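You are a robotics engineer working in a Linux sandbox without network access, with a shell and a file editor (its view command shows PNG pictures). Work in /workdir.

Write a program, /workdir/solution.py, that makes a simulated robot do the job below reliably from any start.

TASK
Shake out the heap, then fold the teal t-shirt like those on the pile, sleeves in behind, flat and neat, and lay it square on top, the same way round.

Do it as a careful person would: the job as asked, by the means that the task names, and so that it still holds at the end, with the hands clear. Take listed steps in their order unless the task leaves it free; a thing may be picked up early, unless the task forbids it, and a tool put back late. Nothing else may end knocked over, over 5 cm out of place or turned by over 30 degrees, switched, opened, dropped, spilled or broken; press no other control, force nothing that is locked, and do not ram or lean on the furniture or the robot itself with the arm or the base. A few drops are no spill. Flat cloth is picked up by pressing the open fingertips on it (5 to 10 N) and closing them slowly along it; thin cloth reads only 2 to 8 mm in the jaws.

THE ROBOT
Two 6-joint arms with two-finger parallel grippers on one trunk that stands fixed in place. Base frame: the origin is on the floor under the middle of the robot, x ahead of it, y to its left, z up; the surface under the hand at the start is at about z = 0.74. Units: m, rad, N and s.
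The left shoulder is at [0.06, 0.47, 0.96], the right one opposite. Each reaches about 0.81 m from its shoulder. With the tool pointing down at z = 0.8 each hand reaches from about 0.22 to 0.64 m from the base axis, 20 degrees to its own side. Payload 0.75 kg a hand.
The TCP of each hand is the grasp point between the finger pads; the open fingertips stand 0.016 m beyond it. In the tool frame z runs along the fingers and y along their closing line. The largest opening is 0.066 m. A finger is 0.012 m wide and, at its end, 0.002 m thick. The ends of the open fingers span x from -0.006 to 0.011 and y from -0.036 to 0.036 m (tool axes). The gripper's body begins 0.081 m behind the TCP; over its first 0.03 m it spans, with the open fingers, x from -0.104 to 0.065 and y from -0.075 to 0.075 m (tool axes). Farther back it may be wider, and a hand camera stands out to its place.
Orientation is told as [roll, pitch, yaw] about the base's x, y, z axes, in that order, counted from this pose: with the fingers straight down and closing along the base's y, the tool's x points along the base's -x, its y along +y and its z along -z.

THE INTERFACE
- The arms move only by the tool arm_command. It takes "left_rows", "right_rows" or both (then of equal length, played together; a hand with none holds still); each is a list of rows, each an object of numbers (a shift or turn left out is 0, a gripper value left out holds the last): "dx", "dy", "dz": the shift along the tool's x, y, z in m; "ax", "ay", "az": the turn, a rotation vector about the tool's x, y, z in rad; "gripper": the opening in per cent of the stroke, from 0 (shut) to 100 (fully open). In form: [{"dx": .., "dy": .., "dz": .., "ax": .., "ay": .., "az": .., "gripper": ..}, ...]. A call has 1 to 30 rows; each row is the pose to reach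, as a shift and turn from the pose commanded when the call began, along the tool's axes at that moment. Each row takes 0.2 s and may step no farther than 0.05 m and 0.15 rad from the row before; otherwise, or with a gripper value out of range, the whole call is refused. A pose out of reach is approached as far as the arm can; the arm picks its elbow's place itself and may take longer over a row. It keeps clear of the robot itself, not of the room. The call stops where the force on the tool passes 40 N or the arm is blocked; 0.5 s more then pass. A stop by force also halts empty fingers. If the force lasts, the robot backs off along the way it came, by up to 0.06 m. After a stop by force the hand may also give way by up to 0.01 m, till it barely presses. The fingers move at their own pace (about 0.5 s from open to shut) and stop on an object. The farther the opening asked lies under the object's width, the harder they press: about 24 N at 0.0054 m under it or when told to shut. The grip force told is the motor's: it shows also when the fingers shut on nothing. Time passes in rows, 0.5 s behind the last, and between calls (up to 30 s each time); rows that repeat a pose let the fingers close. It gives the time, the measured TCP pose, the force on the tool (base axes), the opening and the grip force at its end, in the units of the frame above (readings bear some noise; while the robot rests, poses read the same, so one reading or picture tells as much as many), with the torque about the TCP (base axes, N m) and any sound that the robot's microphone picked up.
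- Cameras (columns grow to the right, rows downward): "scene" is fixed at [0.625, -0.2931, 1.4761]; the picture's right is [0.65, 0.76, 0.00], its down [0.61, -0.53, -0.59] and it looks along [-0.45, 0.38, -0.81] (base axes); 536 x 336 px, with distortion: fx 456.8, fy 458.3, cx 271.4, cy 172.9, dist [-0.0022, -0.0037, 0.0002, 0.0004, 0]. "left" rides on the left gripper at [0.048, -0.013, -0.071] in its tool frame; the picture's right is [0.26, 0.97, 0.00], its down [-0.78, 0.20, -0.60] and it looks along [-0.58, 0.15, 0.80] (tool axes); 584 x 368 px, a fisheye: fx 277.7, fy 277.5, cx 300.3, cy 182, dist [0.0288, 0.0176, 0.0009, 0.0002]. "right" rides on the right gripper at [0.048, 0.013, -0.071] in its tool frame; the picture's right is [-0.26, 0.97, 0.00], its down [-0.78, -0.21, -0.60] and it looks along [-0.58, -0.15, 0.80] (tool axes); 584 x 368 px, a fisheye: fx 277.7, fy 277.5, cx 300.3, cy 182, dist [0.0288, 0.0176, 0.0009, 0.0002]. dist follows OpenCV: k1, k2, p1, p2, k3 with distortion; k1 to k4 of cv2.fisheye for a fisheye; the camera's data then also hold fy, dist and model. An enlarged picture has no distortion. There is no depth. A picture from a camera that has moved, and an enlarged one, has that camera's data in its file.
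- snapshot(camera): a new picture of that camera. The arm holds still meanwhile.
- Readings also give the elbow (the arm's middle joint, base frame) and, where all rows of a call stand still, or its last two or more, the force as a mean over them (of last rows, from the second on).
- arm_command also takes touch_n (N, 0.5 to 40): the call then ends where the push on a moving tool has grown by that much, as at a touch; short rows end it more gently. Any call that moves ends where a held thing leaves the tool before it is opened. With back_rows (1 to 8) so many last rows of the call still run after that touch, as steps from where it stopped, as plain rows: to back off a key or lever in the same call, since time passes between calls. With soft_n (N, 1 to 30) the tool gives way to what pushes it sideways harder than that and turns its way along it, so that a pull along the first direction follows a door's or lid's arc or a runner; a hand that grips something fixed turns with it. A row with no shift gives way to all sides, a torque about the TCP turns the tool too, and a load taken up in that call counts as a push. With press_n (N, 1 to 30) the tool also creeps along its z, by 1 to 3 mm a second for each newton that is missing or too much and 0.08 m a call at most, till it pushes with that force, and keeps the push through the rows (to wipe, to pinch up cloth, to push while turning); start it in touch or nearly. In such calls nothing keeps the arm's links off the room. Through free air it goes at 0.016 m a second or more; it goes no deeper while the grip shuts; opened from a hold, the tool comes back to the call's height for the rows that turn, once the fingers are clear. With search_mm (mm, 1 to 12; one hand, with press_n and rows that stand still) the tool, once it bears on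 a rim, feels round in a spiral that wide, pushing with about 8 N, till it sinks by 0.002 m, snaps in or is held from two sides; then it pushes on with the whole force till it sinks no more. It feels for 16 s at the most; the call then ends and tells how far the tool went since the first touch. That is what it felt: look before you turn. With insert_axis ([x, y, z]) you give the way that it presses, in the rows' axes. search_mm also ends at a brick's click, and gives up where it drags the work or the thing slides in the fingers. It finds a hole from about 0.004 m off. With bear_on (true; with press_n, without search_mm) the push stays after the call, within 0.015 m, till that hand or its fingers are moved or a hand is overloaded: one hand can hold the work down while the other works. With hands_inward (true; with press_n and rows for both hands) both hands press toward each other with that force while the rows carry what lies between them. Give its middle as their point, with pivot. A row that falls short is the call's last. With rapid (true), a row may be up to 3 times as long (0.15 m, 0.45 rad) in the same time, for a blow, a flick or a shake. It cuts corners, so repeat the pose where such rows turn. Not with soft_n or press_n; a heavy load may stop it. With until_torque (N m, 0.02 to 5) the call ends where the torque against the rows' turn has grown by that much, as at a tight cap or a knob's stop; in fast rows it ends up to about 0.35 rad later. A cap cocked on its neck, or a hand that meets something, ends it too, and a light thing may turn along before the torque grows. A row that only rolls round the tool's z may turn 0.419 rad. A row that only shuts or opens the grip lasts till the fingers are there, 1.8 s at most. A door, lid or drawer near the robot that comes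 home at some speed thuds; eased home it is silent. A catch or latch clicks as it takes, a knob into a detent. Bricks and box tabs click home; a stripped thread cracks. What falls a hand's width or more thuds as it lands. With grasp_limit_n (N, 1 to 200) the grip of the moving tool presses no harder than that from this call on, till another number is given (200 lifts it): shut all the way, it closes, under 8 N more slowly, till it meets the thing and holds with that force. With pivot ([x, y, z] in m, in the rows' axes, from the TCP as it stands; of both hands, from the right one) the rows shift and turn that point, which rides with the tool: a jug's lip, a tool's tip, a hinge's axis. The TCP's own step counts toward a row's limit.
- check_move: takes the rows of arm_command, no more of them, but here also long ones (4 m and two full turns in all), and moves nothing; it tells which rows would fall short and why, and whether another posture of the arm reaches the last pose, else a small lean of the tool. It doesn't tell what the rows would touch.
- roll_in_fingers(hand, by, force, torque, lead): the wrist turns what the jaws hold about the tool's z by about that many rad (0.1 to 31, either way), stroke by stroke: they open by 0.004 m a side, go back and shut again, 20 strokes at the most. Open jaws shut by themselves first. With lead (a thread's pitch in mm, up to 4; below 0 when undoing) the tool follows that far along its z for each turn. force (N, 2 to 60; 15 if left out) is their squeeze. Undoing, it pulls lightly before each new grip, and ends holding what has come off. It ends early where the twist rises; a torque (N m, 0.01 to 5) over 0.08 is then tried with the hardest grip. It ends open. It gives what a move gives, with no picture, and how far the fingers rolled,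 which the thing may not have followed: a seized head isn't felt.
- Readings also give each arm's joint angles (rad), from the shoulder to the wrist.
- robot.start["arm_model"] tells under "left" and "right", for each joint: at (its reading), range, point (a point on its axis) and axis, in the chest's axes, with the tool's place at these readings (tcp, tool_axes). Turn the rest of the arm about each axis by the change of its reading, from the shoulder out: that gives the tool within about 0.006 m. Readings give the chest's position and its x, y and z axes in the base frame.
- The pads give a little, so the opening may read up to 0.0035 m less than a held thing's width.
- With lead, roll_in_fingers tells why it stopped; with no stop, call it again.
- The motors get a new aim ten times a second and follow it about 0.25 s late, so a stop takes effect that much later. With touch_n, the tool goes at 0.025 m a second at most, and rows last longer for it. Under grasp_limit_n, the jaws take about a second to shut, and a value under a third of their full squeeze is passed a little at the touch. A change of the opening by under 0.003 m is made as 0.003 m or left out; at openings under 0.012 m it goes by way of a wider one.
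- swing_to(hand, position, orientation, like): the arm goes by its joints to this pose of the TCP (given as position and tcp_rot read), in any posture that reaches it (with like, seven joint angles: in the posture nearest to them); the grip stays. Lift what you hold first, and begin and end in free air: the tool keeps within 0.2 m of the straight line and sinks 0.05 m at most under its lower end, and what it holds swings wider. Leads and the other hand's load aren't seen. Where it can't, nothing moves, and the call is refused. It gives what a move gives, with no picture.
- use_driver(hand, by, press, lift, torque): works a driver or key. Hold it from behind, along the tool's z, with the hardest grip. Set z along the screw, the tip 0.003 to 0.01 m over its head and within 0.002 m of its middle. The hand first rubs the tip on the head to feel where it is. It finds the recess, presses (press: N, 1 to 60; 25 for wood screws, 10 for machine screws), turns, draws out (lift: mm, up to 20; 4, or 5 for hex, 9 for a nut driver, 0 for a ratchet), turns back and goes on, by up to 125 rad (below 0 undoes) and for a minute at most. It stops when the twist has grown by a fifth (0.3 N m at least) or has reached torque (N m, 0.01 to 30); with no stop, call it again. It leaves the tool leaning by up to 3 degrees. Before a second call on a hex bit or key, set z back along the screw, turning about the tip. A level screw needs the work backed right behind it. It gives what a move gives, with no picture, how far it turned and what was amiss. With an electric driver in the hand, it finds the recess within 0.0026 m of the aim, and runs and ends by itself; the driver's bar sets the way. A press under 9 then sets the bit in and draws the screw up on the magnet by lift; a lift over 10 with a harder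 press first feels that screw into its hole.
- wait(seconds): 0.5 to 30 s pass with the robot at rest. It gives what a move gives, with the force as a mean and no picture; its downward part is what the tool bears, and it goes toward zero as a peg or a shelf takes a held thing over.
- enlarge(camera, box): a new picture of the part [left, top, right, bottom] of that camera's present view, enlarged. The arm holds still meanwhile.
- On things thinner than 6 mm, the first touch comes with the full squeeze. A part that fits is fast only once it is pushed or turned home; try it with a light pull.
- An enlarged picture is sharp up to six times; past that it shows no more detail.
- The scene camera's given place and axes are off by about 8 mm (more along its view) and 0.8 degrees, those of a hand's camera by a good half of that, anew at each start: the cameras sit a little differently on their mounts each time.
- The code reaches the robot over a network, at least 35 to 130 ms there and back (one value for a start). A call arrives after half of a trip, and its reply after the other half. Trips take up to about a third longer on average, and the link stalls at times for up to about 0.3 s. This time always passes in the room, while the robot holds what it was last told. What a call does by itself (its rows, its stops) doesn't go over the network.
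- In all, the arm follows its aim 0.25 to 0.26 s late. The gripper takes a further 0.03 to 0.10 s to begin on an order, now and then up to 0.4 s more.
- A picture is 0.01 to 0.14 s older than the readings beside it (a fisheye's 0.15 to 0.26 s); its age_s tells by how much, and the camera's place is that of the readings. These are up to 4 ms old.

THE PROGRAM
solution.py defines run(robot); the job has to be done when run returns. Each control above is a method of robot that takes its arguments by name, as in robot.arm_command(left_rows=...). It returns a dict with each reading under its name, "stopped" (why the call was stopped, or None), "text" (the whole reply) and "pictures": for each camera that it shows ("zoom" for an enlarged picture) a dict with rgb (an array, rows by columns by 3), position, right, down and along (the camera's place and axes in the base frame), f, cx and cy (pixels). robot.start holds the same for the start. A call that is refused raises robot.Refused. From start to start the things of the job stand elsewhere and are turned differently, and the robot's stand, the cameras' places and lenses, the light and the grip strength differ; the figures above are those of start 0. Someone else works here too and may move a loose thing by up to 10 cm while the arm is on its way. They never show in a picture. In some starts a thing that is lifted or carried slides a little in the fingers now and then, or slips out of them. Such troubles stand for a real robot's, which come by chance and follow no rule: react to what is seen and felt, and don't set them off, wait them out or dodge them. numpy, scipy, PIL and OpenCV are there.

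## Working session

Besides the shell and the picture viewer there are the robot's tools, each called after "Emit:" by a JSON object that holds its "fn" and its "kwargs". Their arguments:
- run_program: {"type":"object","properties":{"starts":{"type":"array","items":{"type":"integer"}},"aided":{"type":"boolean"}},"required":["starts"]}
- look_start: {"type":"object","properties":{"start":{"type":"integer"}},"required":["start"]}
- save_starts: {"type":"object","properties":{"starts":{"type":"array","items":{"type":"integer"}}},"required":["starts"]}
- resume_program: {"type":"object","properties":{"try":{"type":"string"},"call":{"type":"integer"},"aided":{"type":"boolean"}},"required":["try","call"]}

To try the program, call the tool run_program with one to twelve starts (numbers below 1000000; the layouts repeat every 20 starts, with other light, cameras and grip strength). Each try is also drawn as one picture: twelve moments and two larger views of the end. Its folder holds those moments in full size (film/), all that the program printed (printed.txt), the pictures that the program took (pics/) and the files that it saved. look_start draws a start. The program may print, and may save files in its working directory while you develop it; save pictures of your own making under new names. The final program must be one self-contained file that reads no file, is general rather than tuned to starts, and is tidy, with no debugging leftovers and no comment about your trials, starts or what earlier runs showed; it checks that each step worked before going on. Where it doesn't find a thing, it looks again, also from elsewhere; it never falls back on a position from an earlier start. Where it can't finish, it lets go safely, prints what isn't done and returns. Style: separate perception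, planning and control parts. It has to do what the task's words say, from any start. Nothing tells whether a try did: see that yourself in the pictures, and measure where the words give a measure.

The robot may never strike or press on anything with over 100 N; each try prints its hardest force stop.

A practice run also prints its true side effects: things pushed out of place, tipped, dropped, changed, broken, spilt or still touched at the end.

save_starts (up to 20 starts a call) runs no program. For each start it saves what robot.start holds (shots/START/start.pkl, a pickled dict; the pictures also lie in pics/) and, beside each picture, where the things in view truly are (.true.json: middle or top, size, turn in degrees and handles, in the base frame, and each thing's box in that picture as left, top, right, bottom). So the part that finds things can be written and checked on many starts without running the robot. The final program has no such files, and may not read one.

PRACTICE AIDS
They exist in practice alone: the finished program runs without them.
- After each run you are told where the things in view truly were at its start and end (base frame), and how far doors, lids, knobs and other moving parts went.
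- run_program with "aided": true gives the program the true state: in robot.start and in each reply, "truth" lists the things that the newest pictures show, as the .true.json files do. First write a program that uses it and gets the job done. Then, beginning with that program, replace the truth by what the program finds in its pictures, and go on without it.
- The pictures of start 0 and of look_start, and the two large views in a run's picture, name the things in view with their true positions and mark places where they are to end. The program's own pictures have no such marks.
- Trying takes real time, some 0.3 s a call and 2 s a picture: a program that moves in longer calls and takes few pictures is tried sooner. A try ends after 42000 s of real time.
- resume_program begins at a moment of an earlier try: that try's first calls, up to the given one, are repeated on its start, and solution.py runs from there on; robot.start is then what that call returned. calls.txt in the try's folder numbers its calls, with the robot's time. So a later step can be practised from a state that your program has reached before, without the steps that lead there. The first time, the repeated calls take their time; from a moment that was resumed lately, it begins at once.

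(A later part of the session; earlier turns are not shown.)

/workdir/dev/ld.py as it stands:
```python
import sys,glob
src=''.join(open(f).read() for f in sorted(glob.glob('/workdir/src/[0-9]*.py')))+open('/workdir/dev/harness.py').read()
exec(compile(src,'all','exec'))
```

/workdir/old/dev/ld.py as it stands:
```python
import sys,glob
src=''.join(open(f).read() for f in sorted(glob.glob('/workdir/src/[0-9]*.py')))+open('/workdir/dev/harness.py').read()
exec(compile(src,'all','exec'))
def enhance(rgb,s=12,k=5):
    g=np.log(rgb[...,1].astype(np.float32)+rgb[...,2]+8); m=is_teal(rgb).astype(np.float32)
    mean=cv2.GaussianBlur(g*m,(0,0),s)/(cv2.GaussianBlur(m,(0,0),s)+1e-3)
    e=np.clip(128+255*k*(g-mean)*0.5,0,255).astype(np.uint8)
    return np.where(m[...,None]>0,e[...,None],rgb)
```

View /workdir/m1.png

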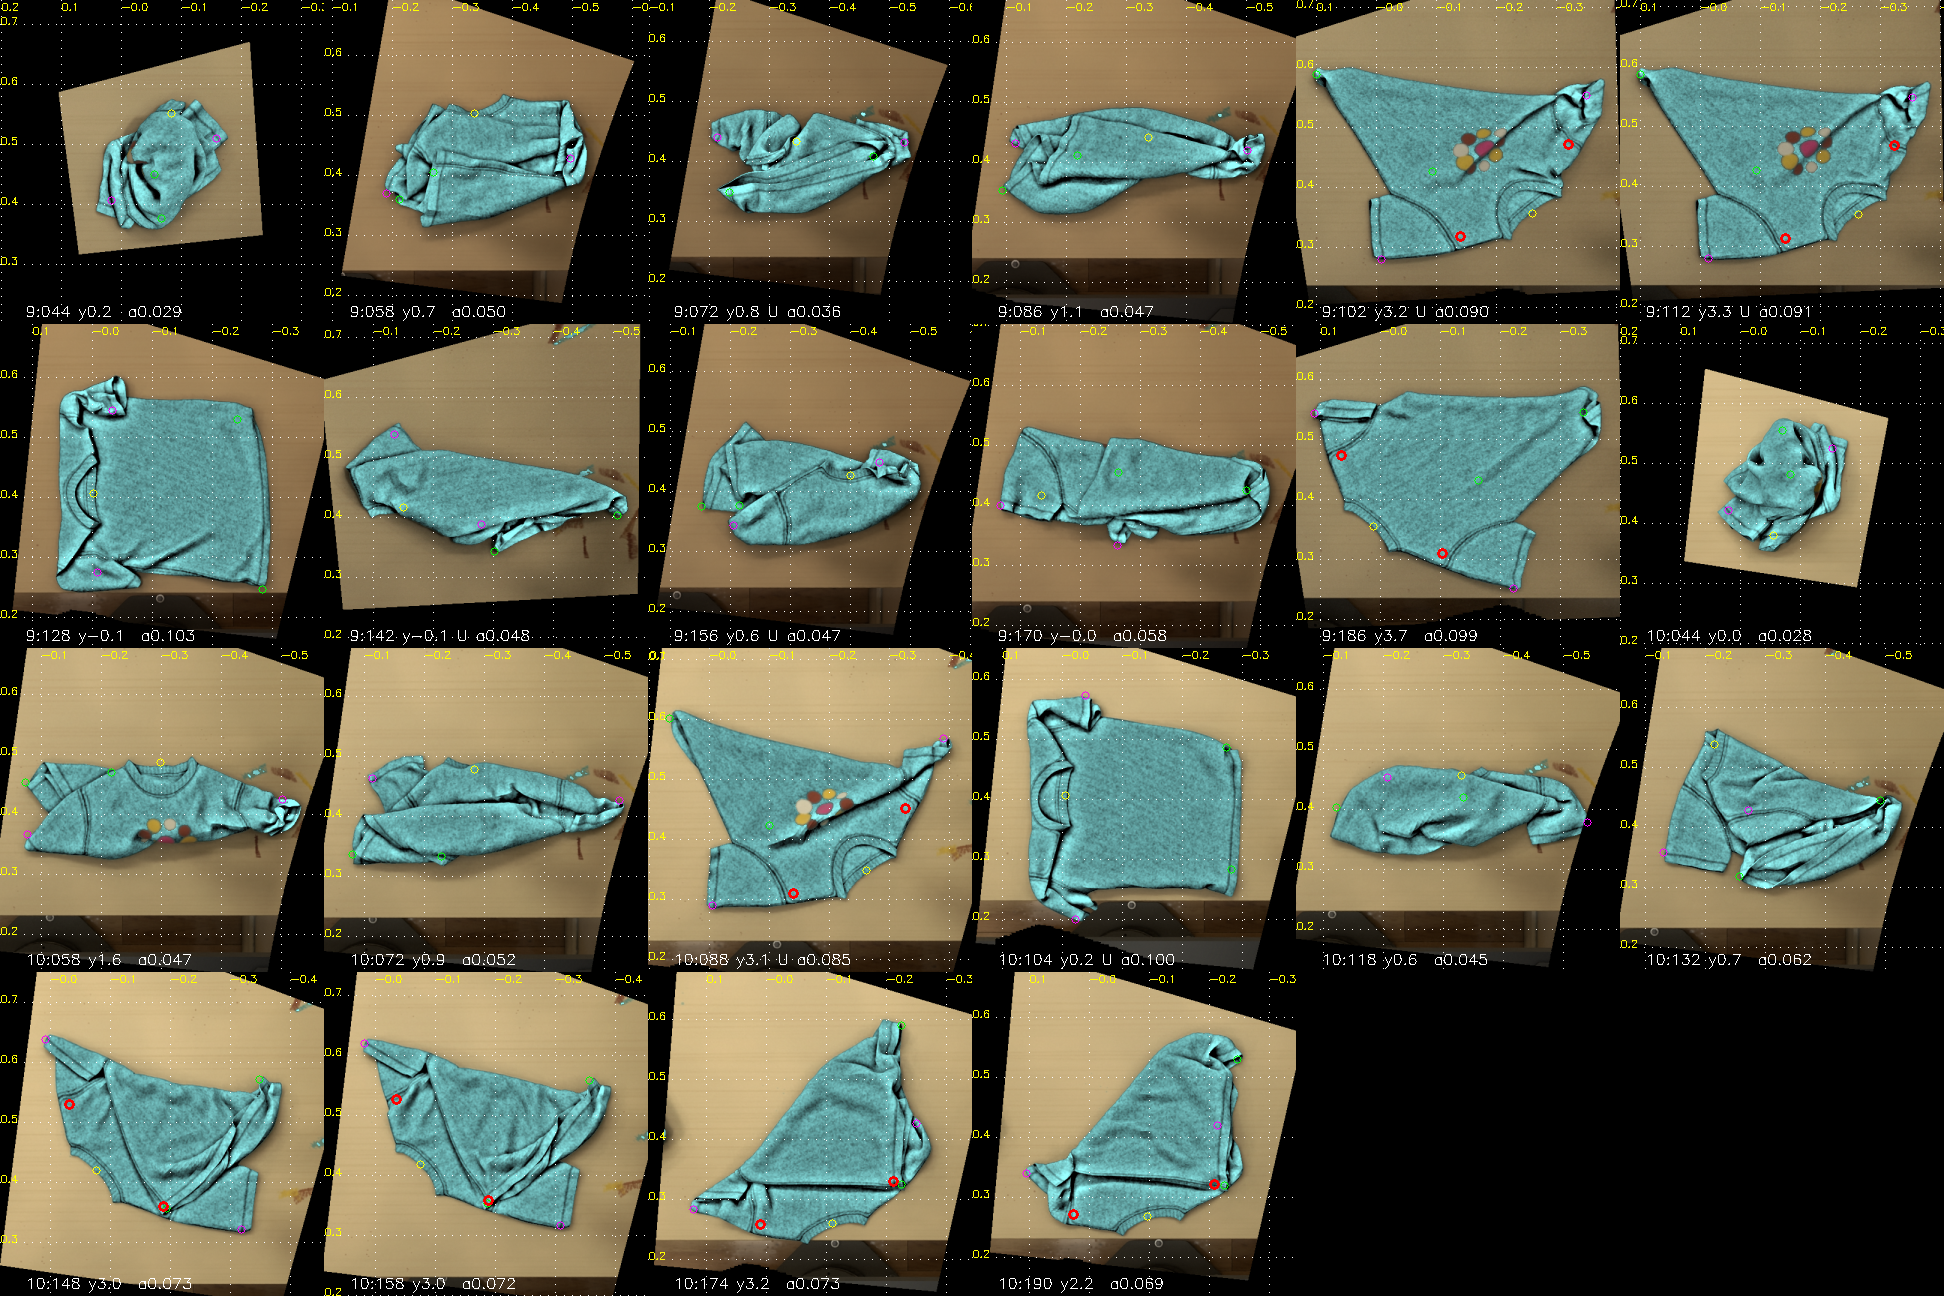

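View /workdir/m2.png

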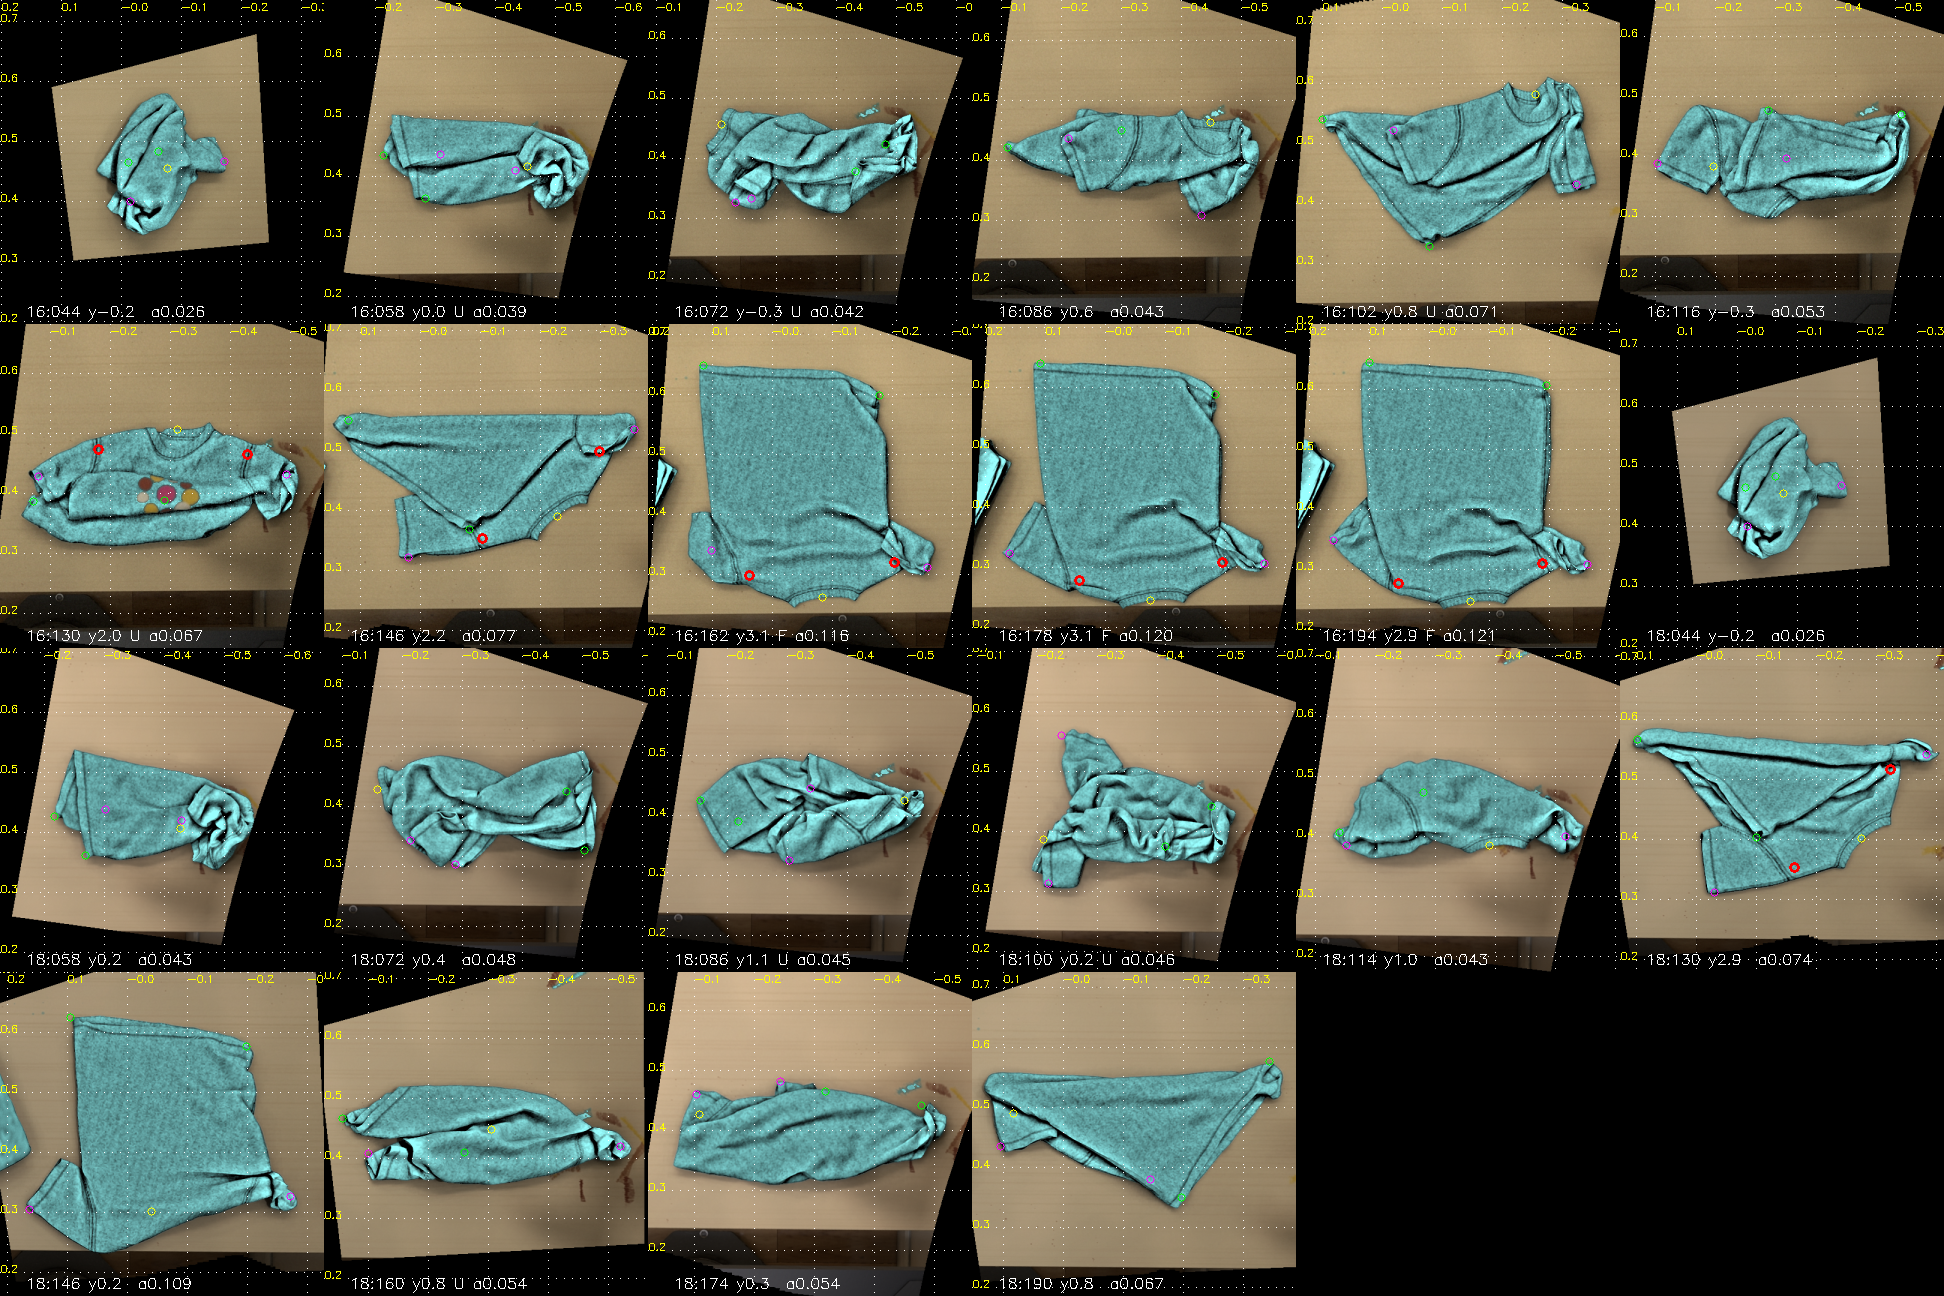

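```bash
cd /workdir; OUT=m1.png python3 dev/sheet.py 0.7 5 $(for s in 1 2 3; do ls runs/034_start$s/views* | tail -n +4; done) & OUT=m2.png python3 dev/sheet.py 0.7 5 $(for s in 8 17 19; do ls runs/034_start$s/views* | tail -n +4; done); wait; grep -h -A1 -B3 'TROUBLE' runs/034_start{1,2,3,8,9,10,19}/log.txt | cut -c1-420
```

```text
17 (1512, 1890, 3)
19 (1512, 1890, 3)
156 arm_command t=234.8 real=1 rapid=True | l n=1 [0.2575, -0.0715, 0.824] F=[-0.8, 2.5, 0.1] w=0.0348 | r n=1 [0.3051, -0.2307, 0.8281] F=[0.2, 0.1, 0.4] w=0.0352 
157 arm_command t=236.0 real=8  | l n=2 [0.2636, -0.0862, 0.7793] F=[-5.2, 16.1, 24.4] w=0.0348 | r n=2 [0.308, -0.2237, 0.7611] F=[-3.7, -4.0, 19.6] w=0.0348 
158 arm_command t=237.8 real=29 grasp_limit_n=25 | l n=1 [0.2644, -0.087, 0.7795] F=[-3.3, 15.5, 25.0] w=0.0 | r n=1 [0.3136, -0.2211, 0.7612] F=[1.4, 0.6, 15.4] w=0.0032 
  # TROUBLE <run_path>.Trouble: the cloth is not in the fingers
159 arm_command t=238.8 real=13  | l n=1 [0.264, -0.0873, 0.7792] F=[-4.6, 13.9, 23.4] w=0.04 | r n=1 [0.3114, -0.221, 0.7609] F=[-2.4, -1.9, 16.9] w=0.0398 
--
105 arm_command t=162.5 real=2 rapid=True | l n=8 [0.623, 0.0921, 0.833] F=[0.7, -0.7, 1.0] w=0.0375 | r n=8 [0.6414, -0.1904, 0.8243] F=[-5.0, -2.5, -0.3] w=0.038 
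106 arm_command t=163.5 real=4  | l n=2 [0.6253, 0.0922, 0.7614] F=[-4.8, 3.0, 1.0] w=0.0375 | r n=2 [0.6468, -0.1883, 0.7592] F=[-2.9, -0.9, 4.4] w=0.038 
107 arm_command t=165.3 real=23 grasp_limit_n=25 | l n=1 [0.6276, 0.0925, 0.7619] F=[-1.5, 1.1, 1.1] w=0.0 | r n=1 [0.6465, -0.1856, 0.7593] F=[-4.6, -1.8, 4.9] w=0.0035 
  # TROUBLE <run_path>.Trouble: the cloth is not in the fingers
108 arm_command t=167.1 real=20  | l n=1 [0.627, 0.0913, 0.7622] F=[-1.8, 0.8, 0.9] w=0.04 | r n=1 [0.6473, -0.1844, 0.7594] F=[2.0, 1.2, -0.6] w=0.0405 
--
155 arm_command t=249.6 real=2 rapid=True | l n=9 [0.2769, -0.0192, 0.8918] F=[1.1, -0.1, 0.1] w=0.035 | r n=9 [0.3636, -0.2354, 0.8945] F=[0.4, 0.4, 0.1] w=0.0346 
156 arm_command t=250.5 real=1 rapid=True | l n=1 [0.2683, -0.0652, 0.8224] F=[-1.0, 2.3, -0.1] w=0.035 | r n=1 [0.329, -0.2062, 0.8251] F=[-0.4, 0.5, 0.5] w=0.0346 
157 arm_command t=251.5 real=4  | l n=2 [0.2687, -0.0686, 0.7572] F=[0.2, 1.4, 2.2] w=0.035 | r n=2 [0.33, -0.2044, 0.7592] F=[-4.7, -4.4, 17.8] w=0.0337 left hand out of reach, approached as far as the arm can: row 2 (row 2: the arm would meet the robot's body; short by 0.006 m and 0.0 rad)
  # TROUBLE <run_path>.Trouble: an arm was stopped on its way
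158 arm_command t=253.2 real=20  | l n=1 [0.2685, -0.069, 0.7572] F=[-2.5, 2.8, 2.2] w=0.0398 | r n=1 [0.3293, -0.2039, 0.7597] F=[-0.2, -0.4, 3.1] w=0.04 
--
160 arm_command t=244.8 real=1 rapid=True | l n=8 [0.5944, 0.0963, 0.8227] F=[-0.3, -0.5, 0.6] w=0.0351 
161 arm_command t=245.9 real=5  | l n=2 [0.6015, 0.0917, 0.7597] F=[-4.9, 2.9, 6.3] w=0.0349 
162 arm_command t=251.5 real=54 grasp_limit_n=25 | l n=1 [0.6029, 0.0894, 0.76] F=[-0.5, -1.1, 4.9] w=0.0 
  # TROUBLE <run_path>.Trouble: the cloth is not in the fingers
163 arm_command t=253.3 real=30  | l n=1 [0.6035, 0.0889, 0.7605] F=[1.6, -2.2, 0.8] w=0.04 | r n=1 [0.4017, -0.3019, 0.9679] F=[2.7, 1.6, -0.5] w=0.0401 
--
103 arm_command t=164.2 real=2 rapid=True | l n=8 [0.3252, -0.126, 0.8364] F=[-3.9, 5.9, -0.2] w=0.0377 | r n=8 [0.4744, -0.3298, 0.8302] F=[0.3, 0.2, 0.9] w=0.0381 
104 arm_command t=165.2 real=5  | l n=2 [0.3323, -0.1293, 0.7697] F=[1.1, -1.6, 1.0] w=0.0377 | r n=2 [0.4731, -0.3303, 0.7584] F=[-1.6, 0.3, 5.0] w=0.0381 
105 arm_command t=170.8 real=96 grasp_limit_n=25 | l n=1 [0.3318, -0.1287, 0.7665] F=[-1.4, 1.7, 1.8] w=0.0 | r n=1 [0.4739, -0.3296, 0.7583] F=[-1.0, 0.1, 6.3] w=0.0031 
  # TROUBLE <run_path>.Trouble: the cloth is not in the fingers
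106 arm_command t=172.9 real=31  | l n=1 [0.3329, -0.1282, 0.7662] F=[0.7, -0.1, 2.1] w=0.0401 | r n=1 [0.4738, -0.3301, 0.7583] F=[-0.9, 0.1, 3.3] w=0.0401 
--
196 arm_command t=316.3 real=16  | l n=4 [0.2677, 0.0276, 0.761] F=[-0.4, -1.1, 9.4] w=0.0394 | r n=4 [0.3229, -0.2308, 0.7579] F=[0.2, -0.6, 9.5] w=0.0391 
197 arm_command t=317.5 real=9  | l n=3 [0.2649, 0.0318, 0.8318] F=[-0.8, -0.5, -0.8] w=0.0401 | r n=3 [0.3243, -0.2312, 0.835] F=[0.2, 0.2, -2.3] w=0.0398 
  # span 0.264
  # TROUBLE <run_path>.Trouble: the shirt does not lie flat
198 arm_command t=318.3 real=1  | l n=1 [0.2647, 0.0321, 0.8318] F=[-0.6, 0.5, -1.5] w=0.0401 | r n=1 [0.3241, -0.2311, 0.8358] F=[-0.5, 0.7, -2.1] w=0.0398 
--
149 arm_command t=234.2 real=2 rapid=True | l n=8 [0.5491, -0.0074, 0.8365] F=[0.4, -0.9, 0.6] w=0.038 | r n=8 [0.3726, -0.2023, 0.8268] F=[1.0, 1.2, 1.2] w=0.0392 
150 arm_command t=235.8 real=10  | l n=2 [0.5507, -0.008, 0.7667] F=[-4.0, 3.5, 3.3] w=0.038 | r n=2 [0.3736, -0.1981, 0.759] F=[0.1, 0.4, 11.3] w=0.0376 
151 arm_command t=237.8 real=24 grasp_limit_n=25 | l n=1 [0.5509, -0.01, 0.7663] F=[0.1, -0.2, 0.9] w=0.0 | r n=1 [0.3742, -0.1976, 0.759] F=[-0.1, -0.6, 10.3] w=0.0052 
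  # TROUBLE <run_path>.Trouble: the cloth is not in the fingers
152 arm_command t=238.8 real=19  | l n=1 [0.5514, -0.0101, 0.7665] F=[0.8, -0.6, 1.1] w=0.04 | r n=1 [0.3737, -0.1981, 0.7589] F=[-0.7, -1.8, 10.8] w=0.0396 
--
200 arm_command t=310.5 real=22  | l n=4 [0.2677, 0.0211, 0.7608] F=[-1.2, -0.4, 5.3] w=0.0396 | r n=4 [0.3369, -0.2243, 0.7582] F=[0.1, -0.4, 12.6] w=0.0392 
201 arm_command t=311.7 real=12  | l n=3 [0.2669, 0.0225, 0.8343] F=[0.2, -0.3, -0.7] w=0.0396 | r n=3 [0.3331, -0.2278, 0.8315] F=[-0.4, 0.7, -1.9] w=0.04 
  # span 0.256
  # TROUBLE <run_path>.Trouble: the shirt does not lie flat
202 arm_command t=312.5 real=0  | l n=1 [0.2668, 0.0228, 0.8343] F=[-0.2, -0.3, -1.1] w=0.0396 | r n=1 [0.3331, -0.2278, 0.8321] F=[-0.1, 0.5, -2.0] w=0.04 
--
183 arm_command t=274.2 real=2 rapid=True | l n=9 [0.2808, 0.0643, 0.8867] F=[0.3, -0.6, 0.7] w=0.0356 | r n=9 [0.3083, -0.182, 0.8908] F=[-0.3, 0.3, 0.0] w=0.0346 
184 arm_command t=275.3 real=1 rapid=True | l n=1 [0.2605, 0.021, 0.8161] F=[-1.2, 2.0, 0.2] w=0.0356 | r n=1 [0.283, -0.1441, 0.8194] F=[1.6, -0.4, 0.8] w=0.0346 
185 arm_command t=276.9 real=12  STOP=stopped in row 2 (right hand): the force on the tool passed its limit at 42 N (the readings are from after the stop); the commanded pose is now the measured one | l n=2 [0.2617, 0.0134, 0.76] F=[-1.2, 0.7, 4.4] w=0.0354 | r n=2 [0.2821, -0.1442, 0.7581] F=[-2.2, -4.5, 6.0] w=0.0352 stops so far: 1, the hardest at 42 N ; stopped in row 2 (right hand): the force on the tool passed 
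  # TROUBLE <run_path>.Trouble: an arm was stopped on its way
186 arm_command t=278.1 real=14  | l n=1 [0.2617, 0.0127, 0.7605] F=[0.4, -0.9, 2.3] w=0.0402 | r n=1 [0.2831, -0.1433, 0.7585] F=[0.7, 1.0, -1.2] w=0.0396 stops so far: 1, the hardest at 42 N
```

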